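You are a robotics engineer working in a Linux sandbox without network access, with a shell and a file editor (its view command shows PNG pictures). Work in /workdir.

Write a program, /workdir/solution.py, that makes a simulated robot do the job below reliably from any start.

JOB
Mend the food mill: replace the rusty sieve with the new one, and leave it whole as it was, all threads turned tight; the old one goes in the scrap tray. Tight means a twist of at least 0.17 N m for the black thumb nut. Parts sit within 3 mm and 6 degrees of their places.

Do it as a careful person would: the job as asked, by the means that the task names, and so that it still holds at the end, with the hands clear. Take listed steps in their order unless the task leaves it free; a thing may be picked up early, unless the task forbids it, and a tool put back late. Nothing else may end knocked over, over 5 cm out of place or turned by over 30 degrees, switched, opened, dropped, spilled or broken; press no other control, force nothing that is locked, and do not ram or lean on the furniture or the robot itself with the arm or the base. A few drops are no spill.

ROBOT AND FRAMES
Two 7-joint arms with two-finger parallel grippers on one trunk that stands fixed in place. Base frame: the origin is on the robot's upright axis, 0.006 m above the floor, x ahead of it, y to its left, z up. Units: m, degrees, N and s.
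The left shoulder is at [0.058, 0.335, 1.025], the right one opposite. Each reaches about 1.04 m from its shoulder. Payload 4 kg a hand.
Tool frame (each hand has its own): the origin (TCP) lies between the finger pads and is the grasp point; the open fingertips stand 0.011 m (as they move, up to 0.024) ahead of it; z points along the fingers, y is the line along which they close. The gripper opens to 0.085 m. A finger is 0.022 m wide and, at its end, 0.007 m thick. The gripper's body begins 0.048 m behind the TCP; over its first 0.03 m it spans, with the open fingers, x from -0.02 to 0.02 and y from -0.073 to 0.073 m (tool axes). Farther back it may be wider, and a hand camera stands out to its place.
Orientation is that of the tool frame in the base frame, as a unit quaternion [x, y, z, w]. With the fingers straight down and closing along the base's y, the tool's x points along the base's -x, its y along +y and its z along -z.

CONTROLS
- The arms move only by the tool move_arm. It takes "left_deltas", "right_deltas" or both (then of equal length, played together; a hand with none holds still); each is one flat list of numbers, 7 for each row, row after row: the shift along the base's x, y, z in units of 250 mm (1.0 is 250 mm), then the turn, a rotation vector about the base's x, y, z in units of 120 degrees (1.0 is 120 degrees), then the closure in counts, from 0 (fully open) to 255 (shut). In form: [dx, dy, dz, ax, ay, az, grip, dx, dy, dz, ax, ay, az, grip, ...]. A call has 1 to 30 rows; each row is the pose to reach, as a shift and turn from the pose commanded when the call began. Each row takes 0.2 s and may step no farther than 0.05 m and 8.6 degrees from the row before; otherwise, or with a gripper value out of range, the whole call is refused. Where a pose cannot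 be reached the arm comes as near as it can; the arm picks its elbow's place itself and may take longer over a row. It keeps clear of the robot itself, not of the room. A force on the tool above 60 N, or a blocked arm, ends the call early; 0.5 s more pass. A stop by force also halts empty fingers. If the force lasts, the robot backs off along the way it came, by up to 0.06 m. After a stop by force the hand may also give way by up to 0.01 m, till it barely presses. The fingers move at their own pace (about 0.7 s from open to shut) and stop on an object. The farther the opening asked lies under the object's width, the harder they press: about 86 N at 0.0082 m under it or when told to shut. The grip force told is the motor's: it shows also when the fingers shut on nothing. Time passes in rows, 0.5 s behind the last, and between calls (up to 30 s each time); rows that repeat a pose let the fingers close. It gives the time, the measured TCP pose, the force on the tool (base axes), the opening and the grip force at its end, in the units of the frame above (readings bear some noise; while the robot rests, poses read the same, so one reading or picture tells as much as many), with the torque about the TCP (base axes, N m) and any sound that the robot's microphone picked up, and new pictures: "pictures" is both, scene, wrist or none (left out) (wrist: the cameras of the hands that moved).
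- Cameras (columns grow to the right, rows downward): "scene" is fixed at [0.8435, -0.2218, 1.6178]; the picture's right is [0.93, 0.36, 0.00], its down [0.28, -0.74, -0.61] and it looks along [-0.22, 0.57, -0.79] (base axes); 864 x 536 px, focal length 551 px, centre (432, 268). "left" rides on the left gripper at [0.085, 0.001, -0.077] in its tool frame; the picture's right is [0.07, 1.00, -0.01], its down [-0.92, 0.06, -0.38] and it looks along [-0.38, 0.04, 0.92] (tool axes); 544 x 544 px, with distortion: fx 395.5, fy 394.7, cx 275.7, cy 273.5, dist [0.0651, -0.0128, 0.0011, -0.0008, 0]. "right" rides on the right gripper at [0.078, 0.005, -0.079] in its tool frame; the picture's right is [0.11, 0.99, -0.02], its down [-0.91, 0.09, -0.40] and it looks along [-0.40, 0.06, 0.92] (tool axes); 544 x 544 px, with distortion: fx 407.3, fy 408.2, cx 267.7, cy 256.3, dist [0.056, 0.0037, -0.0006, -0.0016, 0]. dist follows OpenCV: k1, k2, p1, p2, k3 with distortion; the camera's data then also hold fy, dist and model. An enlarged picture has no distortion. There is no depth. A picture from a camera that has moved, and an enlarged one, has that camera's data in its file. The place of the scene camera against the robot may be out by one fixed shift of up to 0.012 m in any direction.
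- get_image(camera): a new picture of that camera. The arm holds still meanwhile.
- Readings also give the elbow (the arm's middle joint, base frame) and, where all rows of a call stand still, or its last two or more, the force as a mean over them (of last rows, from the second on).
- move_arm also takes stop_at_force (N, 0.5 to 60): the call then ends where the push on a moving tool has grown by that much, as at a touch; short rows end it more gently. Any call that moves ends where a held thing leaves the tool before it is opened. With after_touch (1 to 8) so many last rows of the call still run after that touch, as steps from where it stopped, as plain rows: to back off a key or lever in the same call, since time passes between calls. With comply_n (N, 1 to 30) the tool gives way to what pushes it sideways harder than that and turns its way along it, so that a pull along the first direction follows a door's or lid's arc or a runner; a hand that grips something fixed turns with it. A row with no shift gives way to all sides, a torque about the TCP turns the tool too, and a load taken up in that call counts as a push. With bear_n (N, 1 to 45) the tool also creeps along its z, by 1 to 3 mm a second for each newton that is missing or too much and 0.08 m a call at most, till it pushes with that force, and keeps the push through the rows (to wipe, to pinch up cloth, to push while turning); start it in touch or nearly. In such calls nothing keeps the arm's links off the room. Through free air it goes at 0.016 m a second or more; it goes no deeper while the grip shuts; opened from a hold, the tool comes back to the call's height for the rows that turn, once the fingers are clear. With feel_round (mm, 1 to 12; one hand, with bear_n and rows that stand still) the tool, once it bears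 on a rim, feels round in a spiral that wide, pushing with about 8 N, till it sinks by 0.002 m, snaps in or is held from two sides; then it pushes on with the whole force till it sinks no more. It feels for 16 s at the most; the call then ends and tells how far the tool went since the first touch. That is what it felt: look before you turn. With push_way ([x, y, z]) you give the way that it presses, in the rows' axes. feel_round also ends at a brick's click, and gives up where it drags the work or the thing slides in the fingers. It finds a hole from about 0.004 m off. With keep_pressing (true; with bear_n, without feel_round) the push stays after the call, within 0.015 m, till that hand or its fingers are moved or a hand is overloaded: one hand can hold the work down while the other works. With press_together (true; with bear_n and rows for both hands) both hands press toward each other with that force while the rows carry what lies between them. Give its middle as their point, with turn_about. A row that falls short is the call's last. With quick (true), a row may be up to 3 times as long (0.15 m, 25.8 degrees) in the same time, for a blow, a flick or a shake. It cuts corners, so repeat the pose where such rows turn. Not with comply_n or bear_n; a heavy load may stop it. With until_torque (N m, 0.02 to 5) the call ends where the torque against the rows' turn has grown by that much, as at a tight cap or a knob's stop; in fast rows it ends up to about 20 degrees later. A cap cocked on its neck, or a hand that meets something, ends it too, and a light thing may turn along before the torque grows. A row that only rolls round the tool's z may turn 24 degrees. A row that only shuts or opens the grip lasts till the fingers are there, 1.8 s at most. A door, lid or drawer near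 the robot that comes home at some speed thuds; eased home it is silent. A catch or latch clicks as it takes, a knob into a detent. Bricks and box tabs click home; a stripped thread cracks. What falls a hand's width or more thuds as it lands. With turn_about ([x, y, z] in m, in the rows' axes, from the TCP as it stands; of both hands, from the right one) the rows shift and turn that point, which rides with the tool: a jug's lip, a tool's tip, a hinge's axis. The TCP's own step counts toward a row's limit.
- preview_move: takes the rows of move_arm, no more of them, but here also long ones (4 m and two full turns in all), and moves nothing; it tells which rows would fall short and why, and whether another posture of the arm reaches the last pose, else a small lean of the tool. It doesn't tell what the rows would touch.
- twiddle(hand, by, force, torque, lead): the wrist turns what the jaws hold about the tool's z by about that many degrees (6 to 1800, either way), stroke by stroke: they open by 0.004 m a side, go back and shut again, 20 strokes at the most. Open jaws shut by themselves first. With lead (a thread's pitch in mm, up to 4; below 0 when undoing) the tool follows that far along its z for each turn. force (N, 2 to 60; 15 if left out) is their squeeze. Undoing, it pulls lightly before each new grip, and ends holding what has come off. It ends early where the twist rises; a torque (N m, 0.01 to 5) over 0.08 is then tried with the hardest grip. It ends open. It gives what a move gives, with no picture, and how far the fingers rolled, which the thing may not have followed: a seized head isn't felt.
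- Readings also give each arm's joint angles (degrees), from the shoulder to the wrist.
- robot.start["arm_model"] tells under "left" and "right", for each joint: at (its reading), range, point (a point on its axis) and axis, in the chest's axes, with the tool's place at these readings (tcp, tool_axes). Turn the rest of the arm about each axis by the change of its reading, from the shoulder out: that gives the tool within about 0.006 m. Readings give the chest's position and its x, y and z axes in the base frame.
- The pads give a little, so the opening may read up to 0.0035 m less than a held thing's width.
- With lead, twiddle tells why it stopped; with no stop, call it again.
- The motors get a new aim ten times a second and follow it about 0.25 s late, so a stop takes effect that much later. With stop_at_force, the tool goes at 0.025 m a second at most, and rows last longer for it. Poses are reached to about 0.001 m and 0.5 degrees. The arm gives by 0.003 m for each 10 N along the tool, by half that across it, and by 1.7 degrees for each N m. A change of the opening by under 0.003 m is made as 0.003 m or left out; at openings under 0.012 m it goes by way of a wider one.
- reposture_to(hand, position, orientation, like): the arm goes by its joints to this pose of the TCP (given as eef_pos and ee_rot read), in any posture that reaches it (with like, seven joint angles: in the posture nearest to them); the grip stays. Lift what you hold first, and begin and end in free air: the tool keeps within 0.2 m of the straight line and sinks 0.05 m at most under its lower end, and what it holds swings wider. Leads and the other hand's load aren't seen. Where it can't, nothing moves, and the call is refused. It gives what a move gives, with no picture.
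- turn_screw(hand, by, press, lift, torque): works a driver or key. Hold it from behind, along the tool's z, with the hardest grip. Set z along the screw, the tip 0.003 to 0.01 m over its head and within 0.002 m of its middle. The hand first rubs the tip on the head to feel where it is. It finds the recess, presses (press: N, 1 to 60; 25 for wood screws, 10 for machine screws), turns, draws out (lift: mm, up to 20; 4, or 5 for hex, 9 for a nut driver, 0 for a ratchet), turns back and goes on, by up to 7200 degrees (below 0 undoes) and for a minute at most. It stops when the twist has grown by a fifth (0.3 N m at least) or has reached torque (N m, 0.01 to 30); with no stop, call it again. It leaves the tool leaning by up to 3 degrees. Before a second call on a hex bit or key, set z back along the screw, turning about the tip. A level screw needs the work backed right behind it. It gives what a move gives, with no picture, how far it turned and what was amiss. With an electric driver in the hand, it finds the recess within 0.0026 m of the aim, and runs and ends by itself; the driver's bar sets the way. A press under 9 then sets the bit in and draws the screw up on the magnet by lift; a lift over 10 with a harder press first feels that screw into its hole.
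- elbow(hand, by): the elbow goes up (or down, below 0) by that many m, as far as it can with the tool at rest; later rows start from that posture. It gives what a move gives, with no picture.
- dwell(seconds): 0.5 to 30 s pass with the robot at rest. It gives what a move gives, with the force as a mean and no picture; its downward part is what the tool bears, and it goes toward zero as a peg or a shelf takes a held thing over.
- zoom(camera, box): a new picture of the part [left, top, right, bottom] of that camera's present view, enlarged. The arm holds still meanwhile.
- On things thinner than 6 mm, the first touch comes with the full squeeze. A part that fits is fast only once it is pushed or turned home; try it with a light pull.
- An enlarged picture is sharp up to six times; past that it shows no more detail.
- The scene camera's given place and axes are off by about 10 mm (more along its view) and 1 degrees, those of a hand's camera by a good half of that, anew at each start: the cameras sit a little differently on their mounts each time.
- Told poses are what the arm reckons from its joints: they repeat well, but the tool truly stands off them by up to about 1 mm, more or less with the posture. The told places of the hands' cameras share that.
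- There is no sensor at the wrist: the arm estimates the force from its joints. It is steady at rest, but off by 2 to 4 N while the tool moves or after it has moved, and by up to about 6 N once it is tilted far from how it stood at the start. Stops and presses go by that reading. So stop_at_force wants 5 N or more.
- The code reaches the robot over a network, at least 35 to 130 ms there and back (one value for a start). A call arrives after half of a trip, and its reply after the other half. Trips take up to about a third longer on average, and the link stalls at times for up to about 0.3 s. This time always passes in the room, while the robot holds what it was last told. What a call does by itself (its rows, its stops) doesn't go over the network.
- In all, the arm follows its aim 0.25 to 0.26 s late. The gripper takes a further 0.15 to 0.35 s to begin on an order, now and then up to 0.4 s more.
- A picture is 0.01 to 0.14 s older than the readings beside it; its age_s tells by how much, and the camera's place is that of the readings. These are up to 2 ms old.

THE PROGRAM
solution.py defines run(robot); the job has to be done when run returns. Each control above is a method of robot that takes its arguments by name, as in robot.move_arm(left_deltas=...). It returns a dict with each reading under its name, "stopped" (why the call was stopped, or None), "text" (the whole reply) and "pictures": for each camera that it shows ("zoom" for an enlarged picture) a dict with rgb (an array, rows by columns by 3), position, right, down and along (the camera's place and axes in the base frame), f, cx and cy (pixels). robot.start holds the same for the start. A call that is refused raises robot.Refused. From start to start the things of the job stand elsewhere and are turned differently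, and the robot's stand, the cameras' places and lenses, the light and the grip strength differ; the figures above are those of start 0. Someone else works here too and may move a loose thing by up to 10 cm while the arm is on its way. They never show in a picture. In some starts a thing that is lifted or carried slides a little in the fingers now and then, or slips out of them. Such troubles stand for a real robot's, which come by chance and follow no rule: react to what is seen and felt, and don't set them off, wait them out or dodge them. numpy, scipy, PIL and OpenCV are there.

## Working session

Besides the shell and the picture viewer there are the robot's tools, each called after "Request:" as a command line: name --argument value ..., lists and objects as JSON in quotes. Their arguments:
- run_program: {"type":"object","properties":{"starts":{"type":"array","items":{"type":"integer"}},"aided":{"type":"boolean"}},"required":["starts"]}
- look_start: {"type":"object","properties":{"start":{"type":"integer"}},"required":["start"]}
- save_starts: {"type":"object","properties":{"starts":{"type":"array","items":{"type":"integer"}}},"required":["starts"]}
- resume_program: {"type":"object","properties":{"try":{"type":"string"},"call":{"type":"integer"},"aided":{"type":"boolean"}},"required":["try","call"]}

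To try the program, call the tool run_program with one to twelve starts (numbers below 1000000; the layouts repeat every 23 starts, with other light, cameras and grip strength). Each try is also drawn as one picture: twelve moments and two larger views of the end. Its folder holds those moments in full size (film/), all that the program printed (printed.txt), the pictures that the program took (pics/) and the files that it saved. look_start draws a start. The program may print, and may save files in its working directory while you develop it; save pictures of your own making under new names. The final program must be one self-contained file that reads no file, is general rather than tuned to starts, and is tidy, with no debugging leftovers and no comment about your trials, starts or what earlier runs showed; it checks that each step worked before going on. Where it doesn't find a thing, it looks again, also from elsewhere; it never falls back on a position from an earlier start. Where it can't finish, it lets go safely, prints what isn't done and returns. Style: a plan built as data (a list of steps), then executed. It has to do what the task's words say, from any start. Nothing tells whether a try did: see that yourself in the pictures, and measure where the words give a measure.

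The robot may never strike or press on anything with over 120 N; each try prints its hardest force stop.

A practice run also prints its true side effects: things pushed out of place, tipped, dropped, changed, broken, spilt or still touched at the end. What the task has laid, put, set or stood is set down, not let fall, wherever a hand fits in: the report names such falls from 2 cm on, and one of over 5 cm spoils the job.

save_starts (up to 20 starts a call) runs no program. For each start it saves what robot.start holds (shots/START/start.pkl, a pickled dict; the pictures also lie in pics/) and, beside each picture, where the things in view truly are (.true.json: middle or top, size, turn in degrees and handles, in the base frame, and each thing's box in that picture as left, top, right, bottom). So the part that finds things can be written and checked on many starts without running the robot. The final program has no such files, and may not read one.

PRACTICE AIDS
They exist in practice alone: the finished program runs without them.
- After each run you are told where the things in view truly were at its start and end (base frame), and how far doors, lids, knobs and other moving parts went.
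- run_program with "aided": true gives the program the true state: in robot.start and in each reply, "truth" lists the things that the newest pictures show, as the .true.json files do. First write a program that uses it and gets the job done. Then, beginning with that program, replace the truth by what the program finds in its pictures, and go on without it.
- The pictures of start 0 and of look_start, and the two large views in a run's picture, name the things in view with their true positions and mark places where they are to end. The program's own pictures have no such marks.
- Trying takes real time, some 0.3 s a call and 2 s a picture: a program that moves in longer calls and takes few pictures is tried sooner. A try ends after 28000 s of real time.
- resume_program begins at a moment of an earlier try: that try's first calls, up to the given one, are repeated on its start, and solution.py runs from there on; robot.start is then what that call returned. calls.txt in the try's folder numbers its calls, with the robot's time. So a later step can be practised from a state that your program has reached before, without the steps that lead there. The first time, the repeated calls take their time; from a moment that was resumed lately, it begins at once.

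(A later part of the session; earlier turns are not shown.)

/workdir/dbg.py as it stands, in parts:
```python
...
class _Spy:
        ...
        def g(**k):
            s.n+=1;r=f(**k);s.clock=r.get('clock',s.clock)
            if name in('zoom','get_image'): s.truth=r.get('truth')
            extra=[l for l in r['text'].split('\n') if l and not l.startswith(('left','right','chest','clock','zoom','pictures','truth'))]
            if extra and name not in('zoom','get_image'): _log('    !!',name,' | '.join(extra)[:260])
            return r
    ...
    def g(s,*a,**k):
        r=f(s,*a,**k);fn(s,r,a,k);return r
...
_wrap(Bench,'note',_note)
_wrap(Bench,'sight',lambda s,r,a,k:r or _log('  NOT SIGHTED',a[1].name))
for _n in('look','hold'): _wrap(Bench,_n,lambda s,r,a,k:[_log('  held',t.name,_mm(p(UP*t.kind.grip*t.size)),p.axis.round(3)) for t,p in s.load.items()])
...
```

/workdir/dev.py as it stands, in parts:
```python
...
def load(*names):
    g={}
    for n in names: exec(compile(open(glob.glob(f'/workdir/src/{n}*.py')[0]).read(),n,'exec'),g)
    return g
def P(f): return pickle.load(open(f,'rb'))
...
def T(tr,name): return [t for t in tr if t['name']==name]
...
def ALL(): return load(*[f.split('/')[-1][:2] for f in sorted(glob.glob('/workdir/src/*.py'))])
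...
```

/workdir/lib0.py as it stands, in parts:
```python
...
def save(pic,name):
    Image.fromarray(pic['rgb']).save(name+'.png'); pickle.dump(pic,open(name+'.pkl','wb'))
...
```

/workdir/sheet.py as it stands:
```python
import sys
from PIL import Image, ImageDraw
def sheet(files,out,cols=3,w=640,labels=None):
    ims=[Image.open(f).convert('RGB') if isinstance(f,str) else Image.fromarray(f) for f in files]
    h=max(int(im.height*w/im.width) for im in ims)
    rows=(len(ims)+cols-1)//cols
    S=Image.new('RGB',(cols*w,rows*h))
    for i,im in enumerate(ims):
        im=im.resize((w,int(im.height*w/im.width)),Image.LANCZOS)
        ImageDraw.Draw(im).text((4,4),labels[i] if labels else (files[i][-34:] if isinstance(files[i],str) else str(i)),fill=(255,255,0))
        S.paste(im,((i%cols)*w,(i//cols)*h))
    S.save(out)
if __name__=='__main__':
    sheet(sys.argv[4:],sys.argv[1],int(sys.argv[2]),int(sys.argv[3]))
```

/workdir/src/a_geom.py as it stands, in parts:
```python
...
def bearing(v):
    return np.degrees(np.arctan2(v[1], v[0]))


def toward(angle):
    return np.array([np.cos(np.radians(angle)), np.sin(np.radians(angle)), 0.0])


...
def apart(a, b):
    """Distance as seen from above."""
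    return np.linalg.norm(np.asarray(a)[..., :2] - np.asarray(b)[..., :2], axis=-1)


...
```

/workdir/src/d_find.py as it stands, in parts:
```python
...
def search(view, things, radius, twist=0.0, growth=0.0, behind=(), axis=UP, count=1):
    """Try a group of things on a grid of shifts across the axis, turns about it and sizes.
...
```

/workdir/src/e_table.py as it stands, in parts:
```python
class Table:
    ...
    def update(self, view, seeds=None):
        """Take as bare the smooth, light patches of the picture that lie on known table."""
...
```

Request:
run_program --starts '[1,2,3,4,5,18]' --aided true

```text
start 1: the program ran to its end; ended at 1221 s after 552 calls; force stops 0; side effects: none; picture: runs/022_start1/film.png
truly, at the start (base frame, m): food mill bowl middle [0.547, 0.594, 0.761], turned -48.0 degrees; new sieve middle [0.675, 0.381, 0.725], turned -42.0 degrees; mill paddle middle [0.583, 0.553, 0.775], turned -48.0 degrees; blue mill bridge middle [0.583, 0.553, 0.795], turned -48.0 degrees; black thumb nut middle [0.508, 0.486, 0.811], turned -171.0 degrees; black thumb nut middle [0.658, 0.62, 0.81], turned -76.0 degrees; mill crank middle [0.603, 0.532, 0.821], turned -48.0 degrees; rusty sieve middle [0.583, 0.553, 0.744], turned -48.0 degrees; scrap top [0.834, 0.31, 0.717], turned -55.0 degrees; tablecloth clip middle [0.68, -0.032, 0.735], turned 50.0 degrees
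truly, at the end (base frame, m): food mill bowl middle [0.564, 0.486, 0.758], turned -171.0 degrees; new sieve middle [0.51, 0.479, 0.737], turned -148.0 degrees; mill paddle middle [0.508, 0.474, 0.767], turned -167.0 degrees; blue mill bridge middle [0.507, 0.471, 0.787], turned -171.0 degrees; black thumb nut middle [0.49, 0.568, 0.816], turned -24.0 degrees; black thumb nut middle [0.524, 0.372, 0.786], turned 63.0 degrees; mill crank middle [0.477, 0.46, 0.81], turned -167.0 degrees; rusty sieve middle [0.836, 0.311, 0.729], turned -70.0 degrees; scrap top [0.834, 0.31, 0.717], turned -55.0 degrees
Trouble: the thumb nut does not get tight
Trouble: the thumb nut is not to be seen
Trouble: the thumb nut is not to be seen
Trouble: the thumb nut is not to be seen
Trouble: the thumb nut is not to be seen
Not done: screw the near thumb nut tight; stand clear

start 2: the program ran to its end; ended at 904 s after 468 calls; force stops 0; side effects: the hand isn't clear of fm bridge; picture: runs/022_start2/film.png
truly, at the start (base frame, m): food mill bowl middle [0.671, 0.415, 0.761], turned -92.0 degrees; new sieve middle [0.865, 0.238, 0.724], turned 147.0 degrees; mill paddle middle [0.669, 0.359, 0.776], turned -92.0 degrees; blue mill bridge middle [0.669, 0.359, 0.796], turned -92.0 degrees; black thumb nut middle [0.567, 0.363, 0.811], turned -46.0 degrees; black thumb nut middle [0.771, 0.355, 0.81], turned 37.0 degrees; mill crank middle [0.668, 0.33, 0.823], turned -92.0 degrees; rusty sieve middle [0.669, 0.359, 0.744], turned -92.0 degrees; scrap top [0.9, 0.091, 0.716], turned -75.0 degrees; tablecloth clip middle [0.64, -0.218, 0.735], turned 32.0 degrees; magazine middle [0.777, -0.504, 0.788], turned 26.0 degrees; magazine middle [0.778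, -0.491, 0.778], turned 45.0 degrees; magazine middle [0.781, -0.511, 0.798], turned 29.0 degrees; magazine middle [0.779, -0.491, 0.768], turned 20.0 degrees; magazine middle [0.79, -0.505, 0.758], turned 24.0 degrees
truly, at the end (base frame, m): food mill bowl middle [0.68, 0.404, 0.761], turned -101.0 degrees; new sieve middle [0.67, 0.349, 0.744], turned 147.0 degrees; mill paddle middle [0.67, 0.349, 0.776], turned -101.0 degrees; blue mill bridge middle [0.669, 0.349, 0.796], turned -101.0 degrees; black thumb nut middle [0.569, 0.368, 0.81], turned -69.0 degrees; black thumb nut middle [0.769, 0.329, 0.81], turned 91.0 degrees; mill crank middle [0.664, 0.32, 0.823], turned -101.0 degrees; rusty sieve middle [0.901, 0.092, 0.728], turned -109.0 degrees; scrap top [0.9, 0.091, 0.716], turned -75.0 degrees; tablecloth clip middle [0.64, -0.218, 0.735], turned 32.0 degrees; magazine middle [0.777, -0.504, 0.788], turned 26.0 degrees; magazine middle [0.778, -0.491, 0.778], turned 45.0 degrees; magazine middle [0.781, -0.511, 0.798], turned 29.0 degrees; magazine middle [0.779, -0.491, 0.768], turned 20.0 degrees; magazine middle [0.79, -0.505, 0.758], turned 24.0 degrees; scrap tray middle [0.9, 0.091, 0.723], turned -75.0 degrees
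^^^^^^^^^^^^^^^^^^^^^^^^^^^^^^^^^^^^^^^^^^
                                     **options)
                                     ^^^^^^^^^^
  File "solution.py", line 1412, in g
    s.n+=1;r=f(**k);s.clock=r.get('clock',s.clock)
             ~^^^^^
           ~~~~~~~~~~~~^^
Refused: row 1 steps farther than a row can; nothing moved

start 3: the program ran to its end; ended at 117 s after 63 calls; force stops 0; side effects: the hand isn't clear of fm nut0; picture: runs/022_start3/film.png
truly, at the start (base frame, m): food mill bowl middle [0.519, 0.642, 0.775], turned -51.0 degrees; new sieve middle [0.715, 0.417, 0.74], turned -41.0 degrees; mill paddle middle [0.553, 0.6, 0.789], turned -51.0 degrees; blue mill bridge middle [0.553, 0.6, 0.808], turned -51.0 degrees; black thumb nut middle [0.476, 0.539, 0.822], turned -51.0 degrees; black thumb nut middle [0.629, 0.661, 0.823], turned -112.0 degrees; mill crank middle [0.57, 0.578, 0.834], turned -51.0 degrees; rusty sieve middle [0.553, 0.6, 0.759], turned -51.0 degrees; scrap top [0.818, 0.312, 0.733], turned -51.0 degrees; tablecloth clip middle [0.665, -0.03, 0.751], turned 50.0 degrees
truly, at the end (base frame, m): food mill bowl middle [0.522, 0.641, 0.775], turned -52.0 degrees; new sieve middle [0.715, 0.417, 0.74], turned -41.0 degrees; mill paddle middle [0.555, 0.599, 0.789], turned -52.0 degrees; blue mill bridge middle [0.555, 0.599, 0.808], turned -52.0 degrees; black thumb nut middle [0.478, 0.539, 0.822], turned -51.0 degrees; black thumb nut middle [0.632, 0.66, 0.823], turned -113.0 degrees; mill crank middle [0.572, 0.577, 0.834], turned -52.0 degrees; rusty sieve middle [0.555, 0.599, 0.759], turned -52.0 degrees; scrap top [0.818, 0.312, 0.733], turned -51.0 degrees; scrap tray middle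 [0.818, 0.312, 0.74], turned -51.0 degrees
Trouble: the mill turns along with the thumb nut
Trouble: the mill turns along with the thumb nut
Trouble: the mill turns along with the thumb nut
Trouble: the mill turns along with the thumb nut
Trouble: the mill turns along with the thumb nut
Not done: take off the near thumb nut; take off the far thumb nut; lift out the crank, bridge and paddle; put the rusty sieve in the scrap tray; lay the new sieve in the bowl; put back the crank, bridge and paddle; screw the far thumb nut tight; screw the near thumb nut tight; stand clear

start 4: the program ran to its end; ended at 985 s after 493 calls; force stops 2, the hardest at 72 N; side effects: none; picture: runs/022_start4/film.png
truly, at the start (base frame, m): food mill bowl middle [0.64, 0.483, 0.765], turned -38.0 degrees; new sieve middle [0.834, 0.307, 0.728], turned 34.0 degrees; mill paddle middle [0.684, 0.449, 0.779], turned -38.0 degrees; blue mill bridge middle [0.684, 0.449, 0.798], turned -38.0 degrees; black thumb nut middle [0.621, 0.37, 0.814], turned 24.0 degrees; black thumb nut middle [0.746, 0.528, 0.813], turned 83.0 degrees; mill crank middle [0.707, 0.431, 0.825], turned -38.0 degrees; rusty sieve middle [0.684, 0.449, 0.747], turned -38.0 degrees; scrap top [0.93, 0.048, 0.721], turned -68.0 degrees; tablecloth clip middle [0.668, -0.227, 0.739], turned 32.0 degrees; magazine middle [0.804, -0.501, 0.782], turned 45.0 degrees; magazine middle [0.803, -0.514, 0.792], turned 26.0 degrees; magazine middle [0.807, -0.521, 0.802], turned 29.0 degrees; magazine middle [0.805, -0.501, 0.772], turned 19.0 degrees; magazine middle [0.816, -0.515, 0.762], turned 23.0 degrees
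truly, at the end (base frame, m): food mill bowl middle [0.716, 0.647, 0.765], turned -150.0 degrees; new sieve middle [0.669, 0.619, 0.747], turned -58.0 degrees; mill paddle middle [0.669, 0.618, 0.779], turned -110.0 degrees; blue mill bridge middle [0.669, 0.618, 0.798], turned -150.0 degrees; black thumb nut middle [0.61, 0.648, 0.726], turned -61.0 degrees; black thumb nut middle [0.719, 0.531, 0.813], turned -30.0 degrees; mill crank middle [0.659, 0.591, 0.825], turned -110.0 degrees; rusty sieve middle [0.932, 0.048, 0.732], turned -66.0 degrees; scrap top [0.93, 0.048, 0.721], turned -68.0 degrees; tablecloth clip middle [0.668, -0.227, 0.739], turned 32.0 degrees; magazine middle [0.804, -0.501, 0.782], turned 45.0 degrees; magazine middle [0.803, -0.514, 0.792], turned 26.0 degrees; magazine middle [0.807, -0.521, 0.802], turned 29.0 degrees; magazine middle [0.805, -0.501, 0.772], turned 19.0 degrees; magazine middle [0.816, -0.515, 0.762], turned 23.0 degrees
Trouble: the arm was stopped: stopped in row 11 (left hand): the force on the tool passed its limit at 72 N (the readings are from after the stop); the commanded pose is now the measured one
Trouble: the arm was stopped: stopped in row 3 (left hand): the force on the tool passed its limit at 65 N (the readings are from after the stop); the commanded pose is now the measured one
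Trouble: the arm was stopped: stopped in row 3 (left hand): the held thing left the tool; the commanded pose is now the measured one
Trouble: the thumb nut is not to be seen
Trouble: the thumb nut is not to be seen
Not done: screw the near thumb nut tight; stand clear

start 5: the program ran to its end; ended at 1276 s after 756 calls; force stops 0; side effects: the hand isn't clear of fm nut0; fm bowl hangs over the edge; picture: runs/022_start5/film.png
truly, at the start (base frame, m): food mill bowl middle [0.564, 0.65, 0.768], turned -60.0 degrees; new sieve middle [0.854, 0.436, 0.732], turned -70.0 degrees; mill paddle middle [0.591, 0.603, 0.781], turned -60.0 degrees; blue mill bridge middle [0.591, 0.603, 0.8], turned -60.0 degrees; black thumb nut middle [0.506, 0.555, 0.815], turned 169.0 degrees; black thumb nut middle [0.676, 0.652, 0.815], turned -113.0 degrees; mill crank middle [0.605, 0.579, 0.826], turned -60.0 degrees; rusty sieve middle [0.591, 0.603, 0.751], turned -60.0 degrees; scrap top [0.905, 0.285, 0.725], turned -40.0 degrees; tablecloth clip middle [0.703, -0.053, 0.743], turned 42.0 degrees
truly, at the end (base frame, m): food mill bowl middle [0.501, 0.606, 0.765], turned -159.0 degrees; new sieve middle [0.451, 0.588, 0.743], turned -177.0 degrees; mill paddle middle [0.45, 0.583, 0.773], turned -158.0 degrees; blue mill bridge middle [0.449, 0.581, 0.792], turned -159.0 degrees; black thumb nut middle [0.414, 0.669, 0.821], turned -62.0 degrees; black thumb nut middle [0.486, 0.489, 0.792], turned -51.0 degrees; mill crank middle [0.423, 0.565, 0.815], turned -158.0 degrees; rusty sieve middle [0.905, 0.286, 0.736], turned -64.0 degrees; scrap top [0.905, 0.285, 0.725], turned -40.0 degrees; tablecloth clip middle [0.703, -0.053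, 0.743], turned 42.0 degrees
Trouble: the thumb nut has not come off
Trouble: the mill turns along with the thumb nut
Trouble: the thumb nut does not get tight
Trouble: the thumb nut does not get tight
Trouble: the thumb nut does not get tight
Trouble: the thumb nut does not get tight
Trouble: the thumb nut does not get tight
Trouble: the thumb nut does not get tight
Trouble: the fingers have missed the thumb nut
Not done: screw the near thumb nut tight; stand clear

start 18: the program ran to its end; ended at 816 s after 428 calls; force stops 0; side effects: the hand isn't clear of fm crank; fm bowl hangs over the edge; picture: runs/022_start18/film.png
truly, at the start (base frame, m): food mill bowl middle [0.651, -0.322, 0.763], turned -93.0 degrees; new sieve middle [0.516, -0.602, 0.728], turned -98.0 degrees; mill paddle middle [0.648, -0.376, 0.777], turned -93.0 degrees; blue mill bridge middle [0.648, -0.375, 0.796], turned -93.0 degrees; black thumb nut middle [0.551, -0.37, 0.811], turned 139.0 degrees; black thumb nut middle [0.745, -0.381, 0.81], turned -93.0 degrees; mill crank middle [0.646, -0.403, 0.821], turned -93.0 degrees; rusty sieve middle [0.648, -0.375, 0.747], turned -93.0 degrees; scrap top [0.432, -0.761, 0.721], turned -139.0 degrees; scrap tray middle [0.432, -0.761, 0.728], turned -139.0 degrees; leaflet middle [0.722, -0.788, 0.857], turned -124.0 degrees
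truly, at the end (base frame, m): food mill bowl middle [0.686, -0.259, 0.766], turned -117.0 degrees; new sieve middle [0.652, -0.301, 0.775], turned -116.0 degrees; mill paddle middle [0.674, -0.304, 0.795], turned -38.0 degrees; blue mill bridge middle [0.688, -0.306, 0.807], turned -117.0 degrees; black thumb nut middle [0.747, -0.274, 0.726], turned 9.0 degrees; black thumb nut middle [0.747, -0.362, 0.751], turned -162.0 degrees; mill crank middle [0.724, -0.321, 0.804], turned -38.0 degrees
Trouble: the thumb nut does not get tight
Trouble: something is in the way at the thumb nut
Trouble: something is in the way at the thumb nut
Trouble: something is in the way at the thumb nut
Trouble: something is in the way at the thumb nut
Trouble: something is in the way at the thumb nut
Not done: screw the near thumb nut tight; stand clear
```

```bash
cd /workdir && cat > tl.py <<'EOF'
from dev import *
import re
run,step=sys.argv[1:3];lim=int(sys.argv[3]) if len(sys.argv)>3 else 1500
on=False;o='';last=None
for l in open(f'runs/{run}/log.txt'):
    if ' STEP ' in l: on=l.split()[3] in step.split(',')
    if not on: continue
    w=l.split();m=re.search(r'p\((\S+) (\S+) (\S+)\).*F\[(.*)\] Tz(\S+) w\S+ g(\d+)',l)
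    if ' STEP ' in l: o+=f'\n[{w[0]} STEP {w[3]}]'
    elif m:
        last=m
        if w[2]=='screw' and m[6]!='0': o+=f' {"S" if int(w[3])>5 else ""}{float(m[5])*100:.0f}'+(f'(F{m[4].replace(" ","")})' if int(w[3])>5 else '')
        if w[2]=='move' and m[6]!='0' and int(w[3])<3: o+=f' P{float(m[5])*100:.0f}(F{m[4].replace(" ","")})'
    elif w[2:3]==['view']:
        tr=P(f'runs/{run}/v{int(w[0]):03d}.pkl')['truth'];p=np.array([float(last[i]) for i in (1,2,3)])/1000
        if tr and T(tr,'black thumb nut') and T(tr,'food mill bowl'):
            t=min(T(tr,'black thumb nut'),key=lambda t:np.linalg.norm(t['centre']-p));b=T(tr,'food mill bowl')[0];s=f'<{b["yaw"]:.0f} z{(t["centre"][2]-b["centre"][2])*1000:.0f}>';rel=(t['yaw']-b['yaw'])%360
            if s!=globals().get('ps'): o+=s
            ps=s
    elif w[2:3] in(['gained'],['twist']): o+=f' {w[2][0]}={w[3]}'+(f' r{globals().get("rel",0):.0f} |{w[0]}' if w[2]=='twist' else '')
    elif 'NOT SIGHTED' in l: o+='?'
    elif 'TROUBLE' in l: o+=' !!'+' '.join(w[3:10])
print(run,o[:lim])
EOF
for s in 1 2 4 5 18; do python3 tl.py 022_start$s 8,9 1500; done; sed -n '/STEP 2/,/TROUBLE/p' runs/022_start3/log.txt | head -16 | cut -c1-140
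```

```text
022_start1 
[169 STEP 8]<-46 z-38><-46 z75> S0(F-2,-1,4) S5(F0,0,-1) S6(F0,-1,0) S-11(F-2,1,1) S-13(F-1,0,1) P7(F-1,0,4) 0<-47 z50> g=0.07 t=0.00 r126 |204 P-8(F-1,1,3) 5 -6 -4 1 -4 -6 -5<-47 z49> -7 -14 -3 1 1 -17 -12 -6 0 g=0.17 t=0.00 r210 |241 P-1(F-1,-2,2) -13<-46 z49> -15 -6 -6 -7<-47 z49> -3 -6 6<-47 z47> -7 -6 0 -2 4 -1 4<-47 z46> g=0.11 t=-0.03 r312 |276 P-10(F0,1,3) -5<-46 z48> 3 -1<-47 z48> 20 11<-48 z48> 0<-53 z48>? g=0.21 t=0.06 r235 |293 P-21(F0,-1,5) 17<-68 z48>? g=0.38 t=0.27 r233 |300?
[307 STEP 9]<-68 z-38><-68 z73> S3(F-3,-1,4) S-15(F-2,0,2) S0(F-2,0,2) S3(F-1,-1,2) S4(F0,0,0) P-8(F0,0,4) 1<-69 z50> -4 -3 4 -9 -1 2 1<-69 z49> -7 -8 4<-69 z48> -5 -2 -5 g=0.06 t=-0.01 r169 |367 P-9(F0,-1,4) -1<-70 z49> 4 -3 -13 0 -1 -11 3 -2 7 1 -6 1 -5 1 -5 g=0.07 t=0.00 r266 |404 P-13(F-1,-4,5) -5<-70 z48> -5<-71 z48> -9 -6 -4 4 9<-82 z48> g=0.18 t=0.13 r153 |423 !!the thumb nut does not get tight
[428 STEP 9]<-83 z48> P-6(F-1,-2,8) 7<-100 z48>? g=0.13 t=0.02 r152 |438 P8(F0,1,3) 12<-113 z48>? g=0.04 t=0.10 r147 |445 P17(F-2,0,7) 21<-131 z48>? g=0.04 t=0.13 r148 |452 P7(F1,1,6) 19<-148 z48>? g=0.12 t=0.15 r147 |459 P1(F0,0,5) 25<-165 z48>? g=0.24 t=0.26 r147 |466<-171 z58>????<-171 z28>?<-171 z58>?<-171 z28>?<-171 z58>?? !!the thumb nut is not to be
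[487 STEP 9]?????<-171 z28>?<-171 z58>??<-171 z28>?<-171 z58>?<-171 z28>? !!the thumb nut is not to be
[514 STEP 9]<-171 z58>???<-171 z28>?<-171 z58>??<-171 z28>?<-171 z58>? !!the thumb nut is not to be
[533 STEP 9]???<-171 z28>?<-171 z58>
022_start2 
[218 STEP 8]<-91 z-38><-91 z76> S-13(F-1,1,-4) S-4(F1,2,-1) S-11(F0,1,-1) S-11(F1,2,-3) S-9(F-3,-1,0) S-5(F0,0,-1) S-6(F-2,0,-1) S-11(F-2,2,0) S-10(F-1,1,-3) S-24(F-1,2,0) S1(F2,1,-1) S-1(F0,-2,0) S-9(F-2,2,-1) P-4(F-2,0,1) 0<-90 z50> -12 -13 -9 -7 -11<-90 z49> g=0.06 t=0.04 r233 |295 P-5(F-1,0,1) -14<-90 z50> -9<-90 z49> -7<-90 z50> -12 2 -15 g=0.17 t=0.01 r125 |312 P-3(F0,2,1) -3 -9 -5 -10<-90 z49> -10<-90 z48> -2 g=0.08 t=0.06 r16 |329 P-2(F0,3,1) 5<-90 z50> -4<-90 z49> -6 2 6 -13 g=0.19 t=0.03 r268 |346 P-14(F-1,0,1) -8 3 -9 10 25<-91 z49> g=0.39 t=0.28 r192 |361<-90 z49>
[364 STEP 9]<-90 z-38><-90 z76> S-9(F0,2,-1) S-13(F-1,2,0) S-2(F-2,-1,2) S-14(F-1,1,-2) S-1(F-2,2,0) P-3(F-1,1,3) -1<-91 z51> g=0.02 t=0.01 r184 |398 P-12(F-3,-2,2) -1<-92 z51> -1 -4 -14 -3<-92 z50> 0 -9 -2 -7<-92 z49> -10<-92 z50> -2 0 -11 -1 -5 g=0.10 t=0.01 r275 |433 P-5(F-1,-1,2) 1 -2 -2<-92 z49> 2 0 -7<-93 z48> 0 -1 -3 -2<-94 z48> 0 8<-94 z49> 11<-95 z49> 13<-101 z49> g=0.16 t=0.10 r32 |466
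022_start4 
[224 STEP 8]<-38 z-39><-38 z74> S-1(F1,-1,1) S-3(F-1,1,-1) S-4(F1,0,2) S-9(F0,-1,-1) S5(F2,1,-1) S1(F0,1,0) S-10(F-2,2,1) S12(F-1,0,-1) S2(F0,0,-3) S-4(F2,0,0) S-7(F0,0,-1) S1(F-2,-1,-1) S-1(F0,2,0) P-8(F-1,-1,4) 2<-42 z49> g=0.10 t=0.18 r331 |291 P-19(F-1,1,2) -10 -4 -3 6 -6 -1 -7 -3 -6<-43 z49> g=0.04 t=-0.05 r205 |314 P-14(F-1,2,3) -9<-42 z49> -1 7 -1 0 -4 10 -3 g=0.14 t=-0.01 r97 |335 P11(F-2,-2,4) 0 -7 -8 -2<-42 z48> 5 -3 g=0.13 t=0.04 r349 |352 P-4(F-1,0,3) 5 -2 -7 -7 10 -1 g=0.17 t=0.08 r241 |369 P2(F-2,1,1) -11 -9 1<-43 z48> -2 5 14 g=0.25 t=0.19 r134 |386 P-10(F-2,0,2) 16<-54 z48>? g=0.26 t=0.16 r128 |393 P0(F-1,0,3) 10<-70 z48>? g=0.10 t=0.10 r125 |400 P-5(F-1,-1,2) 20<-87 z48>? g=0.25 t=0.15 r125 |407 P-3(F-4,1,6) 11<-103 z48>? g=0.14 t=0.29 r123 |414 P-8(F-3,1,3) 9<-120 z48>? g=0.17 t=0.15 r122 |421 P-12(F0,1,3) 6<-136 z48>? g=0.18 t=0.24 r121 |428 P5(F0,0,3) 25<-154 z48>? g=0.20 t=0.36 r121 |435?
[442 STEP 9] !!the arm was stopped: stopped in row
[445 STEP 9] !!the arm was stopped: stopped in row
[449 STEP 9]<-156 z-69>? !!the arm was stopped: stopped in row
[455 STEP 9]<-151 z-39>?<-151 z48>??<-151 z-39>?<-151 z48>?<-151 z-39>?<-151 z48>?? !!the thumb nut is not to be
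[474 STEP 9]<-151 z-39>?<-150 z48>??<-150 z-39>?<-150 z48>?<-150 z-39>?<-150 z48>?<-150 z-39>? !!the thumb nut is not to be
022_start5 
[219 STEP 8]<-29 z-38><-29 z74> S-13(F1,0,0) S-3(F-2,2,1) S-4(F0,1,-1) S-18(F0,4,1) S-6(F1,-1,0) P-11(F0,0,3) -16<-30 z49> g=0.05 t=0.04 r83 |254 P-8(F-2,-1,4) -16 -2 -3 -11 -6 -7 -15 -7 5 -13 -13 -19<-30 z48> -10 -19 -18 -20 -17 g=0.03 t=0.01 r162 |293 P-21(F1,2,2) -15 -14 -5 -27 -8 -9 -14 -31 -7 -16 -8 -8 -12 -32 -11 -20 -23 -11<-29 z48> -7 -20 -22 -15 -22 -21 g=0.01 t=-0.16 r269 |346 P-12(F-2,0,5) -15 -17<-29 z47> -9 -20 -25 -8 -5 -2 -9 -13 -14 -17 -3 -7 -12 -15 g=0.05 t=-0.01 r17 |383 P-20(F1,-1,2) 1<-30 z47> -14 -6 -13 -13 -4<-30 z46> -21<-30 z47> -9<-37 z47> g=0.12 t=0.03 r264 |404 P-17(F-1,0,3) -19 g=0.02 t=-0.01 r247 |411 P-8(F2,0,5) -17 -17<-40 z46> g=0.00 t=0.02 r214 |420 !!the thumb nut does not get tight
[425 STEP 8]<-40 z47> P-14(F3,0,6) -14<-40 z46> -13<-43 z46> g=0.01 t=0.06 r181 |437 P-20(F0,1,5) -4 -17 -11<-48 z46> g=0.09 t=0.02 r132 |448 P-10(F0,2,5) -12<-51 z46> g=0.02 t=0.16 r117 |455 !!the thumb nut does not get tight
[460 STEP 8]<-50 z46> P-15(F-1,-1,5) -20<-57 z46> g=0.05 t=-0.07 r106 |470 P-38(F-2,0,5) -6<-72 z46>? g=0.32 t=0.14 r104 |477<-73 z46>?
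[484 STEP 9]<-73 z-38><-73 z71> S-5(F-2,-1,6) S-19(F-1,1,1) S-14(F0,0,2) S-17(F0,2,0) S-3(F1,1,2) P-26(F-1,-1,4) -22<-74 z49> g=0.04 t=-0.22 r318 |518 P-5(F0,1,3) -15 -11 -2<-81 z49> g=0.13 t=0.13 r271 |529 P-23(F-1,-1,7) 2<-82 z49> g=0.25 t=0.07 r254 |536 P-6(F0,-1,4) 2<-89 z49> g=0.08 t=0.10 r244 |543 !!the thumb nut does not get tight
[548 STEP 9]<-88 z49> P-17(F1,0,6) -5 -20 -10 -10<-88 z48> -25<-89 z48
022_start18 
[175 STEP 8]<-80 z-37><-80 z74> S-15(F-1,1,0) S5(F-2,-1,1) S-24(F1,0,1) S-22(F-1,-1,-1) S-17(F-1,-1,-1) P-5(F-1,-1,2) 3<-81 z49> -5 3 -6 -4 13 2 3 1 8 g=0.14 t=0.07 r354 |228 P-3(F-1,-2,3) -6 7<-81 z48> -2 2 9 -5 -8 -2 -4 -2 10 -8 7 14 -5 -13 9 g=0.22 t=0.00 r96 |267 P-3(F-2,-1,4) 1 21 24 10 11 7<-82 z48> -4 0 -2 g=0.04 t=-0.03 r331 |290 P-15(F-1,-2,3) 7 9 -9 0<-82 z47> -5 -5 -1 -5<-83 z47> 2 -1 -17 -15 8 9 -10 -16 7 1 9 5 1 g=0.21 t=-0.11 r73 |337 P-7(F1,0,1) 10 -1 -3 1 g=0.08 t=-0.07 r1 |350 P15(F-1,0,3) 6<-84 z47> -3 -11<-94 z47> g=0.08 t=-0.01 r318 |361 !!the thumb nut does not get tight
[366 STEP 8]<-95 z47> P0(F-1,0,4) -14<-111 z47>? g=0.14 t=0.07 r317 |376 P-8(F0,0,3) 20<-128 z47>? g=0.28 t=0.16 r316 |383?
[390 STEP 9]<-121 z-40>?<-118 z-41> P-8(F-2,-2,12) !!something is in the way at the
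[400 STEP 9]<-118 z-40> !!something is in the way at the
[407 STEP 9] !!something is in the way at the
[414 STEP 9] !!something is in the way at the
[421 STEP 9]<-117 z-40> !!something is in the way at the
12 38 STEP 2 take off the near thumb nut real 44
13 44     grip 1 p(612.5 488.9 1069.0) e(0.5 0.0 -0.1) r0.5 F[0, 0, 0] Tz0.04 w34.8 g0 j[-4, 21, 18, 81, -9, 57, 6]
14 48     move 15 p(475.9 539.2 869.0) e(0.3 0.2 -0.6) r0.5 F[0, 0, 0] Tz0.20 w34.8 g0 j[-29, 32, -2, 98, 1, 50, 98]
15 48   view
15 48   seen bowl (552.1 600.4 728.4) yaw -51.3 tilt 0.0 size 0.932 share 0.86
15 48   seen bridge (552.3 600.6 728.2) yaw -51.3 tilt 0.0 size 0.932 share 0.84 err(-0.7 0.6 -0.5) true yaw -51.0 tilt 0
15 48   nut height -0.20 (475.8 539.2 812.5) off stud (0.1 0.0 -0.2) [([0.476, 0.539, 0.822], -51.0), ([0.629, 0.661, 0.823], -112.0)]
16 50     move 2 p(475.9 539.3 862.6) e(0.1 0.1 -0.8) r0.4 F[0, 0, 1] Tz0.13 w34.8 g0 j[-28, 33, -2, 98, 1, 49, 96]
17 53     feel 9 p(476.5 539.6 839.1) e(0.7 0.4 -0.3) r0.4 F[0, 0, 1] Tz0.09 w34.8 g0 j[-28, 35, -2, 99, 1, 46, 96]
18 54     grip 1 p(476.4 539.6 839.3) e(0.6 0.4 -0.1) r0.4 F[0, 0, 3] Tz0.07 w24.0 g48 j[-28, 35, -2, 99, 1, 46, 96]
19 55     screw 4 p(476.3 539.0 839.4) e(0.5 -0.2 -0.1) r0.4 F[-1, 0, 1] Tz0.05 w24.0 g48 j[-22, 35, 8, 100, -6, 46, 73]
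20 55   view
20 55   NOT SIGHTED thumb nut
21 58     screw 4 p(476.2 539.1 839.4) e(0.4 -0.1 -0.0) r0.4 F[-1, -1, 0] Tz-0.15 w24.0 g49 j[-28, 35, -1, 99, 0, 46, 97]
21 58 TROUBLE the mill turns along with the thumb nut
23 61 STEP 2 take off the near thumb nut real 71
```

```bash
cd /workdir && cat > t11.py <<'EOF'
from dev import *
G=ALL();globals().update(G)
def truth(s):
    o=[]
    for f in glob.glob(f'/workdir/shots/{s}/pics/*.true.json'):
        d=json.load(open(f));o+=d if isinstance(d,list) else d.get('things',d)
    return o
if __name__=='__main__':
  for s in range(23):
    tr=truth(s);b=T(tr,'blue mill bridge')[0];c=np.array(b['centre']);sg=np.sign(c[1]);idle=np.array([.058,-.335*sg,1.025]);own=idle*(1,-1,1)
    n=min((c+toward(b['yaw']+a)*.1 for a in (90,-90)),key=lambda p:apart(p,own))
    print(s,c[:2],'yaw',b['yaw'],'idle d %.3f bearing %.0f'%(apart(c,idle),(bearing(idle-c)-b['yaw'])%360),'outward %.0f'%((bearing(n-own)-b['yaw'])%360))
  m=P('shots/0/start.pkl')['arm_model']['right'];print([j['range'] for j in (m['joints'] if 'joints' in m else [v for v in m.values() if isinstance(v,dict)])])
EOF
python3 t11.py; ls runs/022_start4/film | head -20; python3 - <<'EOF'
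from PIL import Image
import glob
fs=sorted(glob.glob('/workdir/runs/022_start2/film/*'))
ims=[Image.open(fs[i]).convert('RGB') for i in (1,9)];print(ims[0].size)
w,h=ims[0].size;o=Image.new('RGB',(2*w,h));[o.paste(im,(i*w,0)) for i,im in enumerate(ims)];o.thumbnail((1700,900));o.save('/workdir/v/a.jpg',quality=90)
EOF
```

```text
0 [0.616 0.557] yaw -56.0 idle d 1.052 bearing 294 outward 75
1 [0.583 0.553] yaw -48.0 idle d 1.032 bearing 287 outward 67
2 [0.669 0.359] yaw -92.0 idle d 0.925 bearing 321 outward 95
3 [0.553 0.6  ] yaw -51.0 idle d 1.058 bearing 293 outward 77
4 [0.684 0.449] yaw -38.0 idle d 1.003 bearing 269 outward 42
5 [0.591 0.603] yaw -60.0 idle d 1.079 bearing 300 outward 86
6 [0.614 0.59 ] yaw -63.0 idle d 1.079 bearing 302 outward 87
7 [0.576 0.626] yaw 8.0 idle d 1.092 bearing 234 outward 12
8 [0.648 0.507] yaw -37.0 idle d 1.028 bearing 272 outward 47
9 [0.662 0.572] yaw -33.0 idle d 1.090 bearing 269 outward 49
10 [0.538 0.563] yaw -45.0 idle d 1.018 bearing 287 outward 66
11 [0.646 0.598] yaw -28.0 idle d 1.103 bearing 266 outward 46
12 [0.528 0.584] yaw -19.0 idle d 1.032 bearing 262 outward 38
13 [0.542 0.553] yaw -29.0 idle d 1.011 bearing 270 outward 46
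14 [0.557 0.584] yaw -22.0 idle d 1.046 bearing 263 outward 41
15 [0.572 0.471] yaw -69.0 idle d 0.956 bearing 306 outward 82
16 [0.658 0.552] yaw -67.0 idle d 1.071 bearing 303 outward 86
17 [ 0.669 -0.442] yaw -126.0 idle d 0.988 bearing 254 outward 121
18 [ 0.648 -0.375] yaw -93.0 idle d 0.923 bearing 223 outward 89
19 [0.596 0.644] yaw -14.0 idle d 1.117 bearing 255 outward 36
20 [0.576 0.567] yaw -21.0 idle d 1.040 bearing 261 outward 37
21 [0.608 0.446] yaw -87.0 idle d 0.955 bearing 322 outward 100
22 [0.551 0.591] yaw -56.0 idle d 1.049 bearing 298 outward 82
[]
00_0s.png
01_37s.png
02_75s.png
03_113s.png
04_169s.png
05_249s.png
06_308s.png
07_429s.png
08_599s.png
09_738s.png
10_867s.png
11_985s.png
(640, 400)
```

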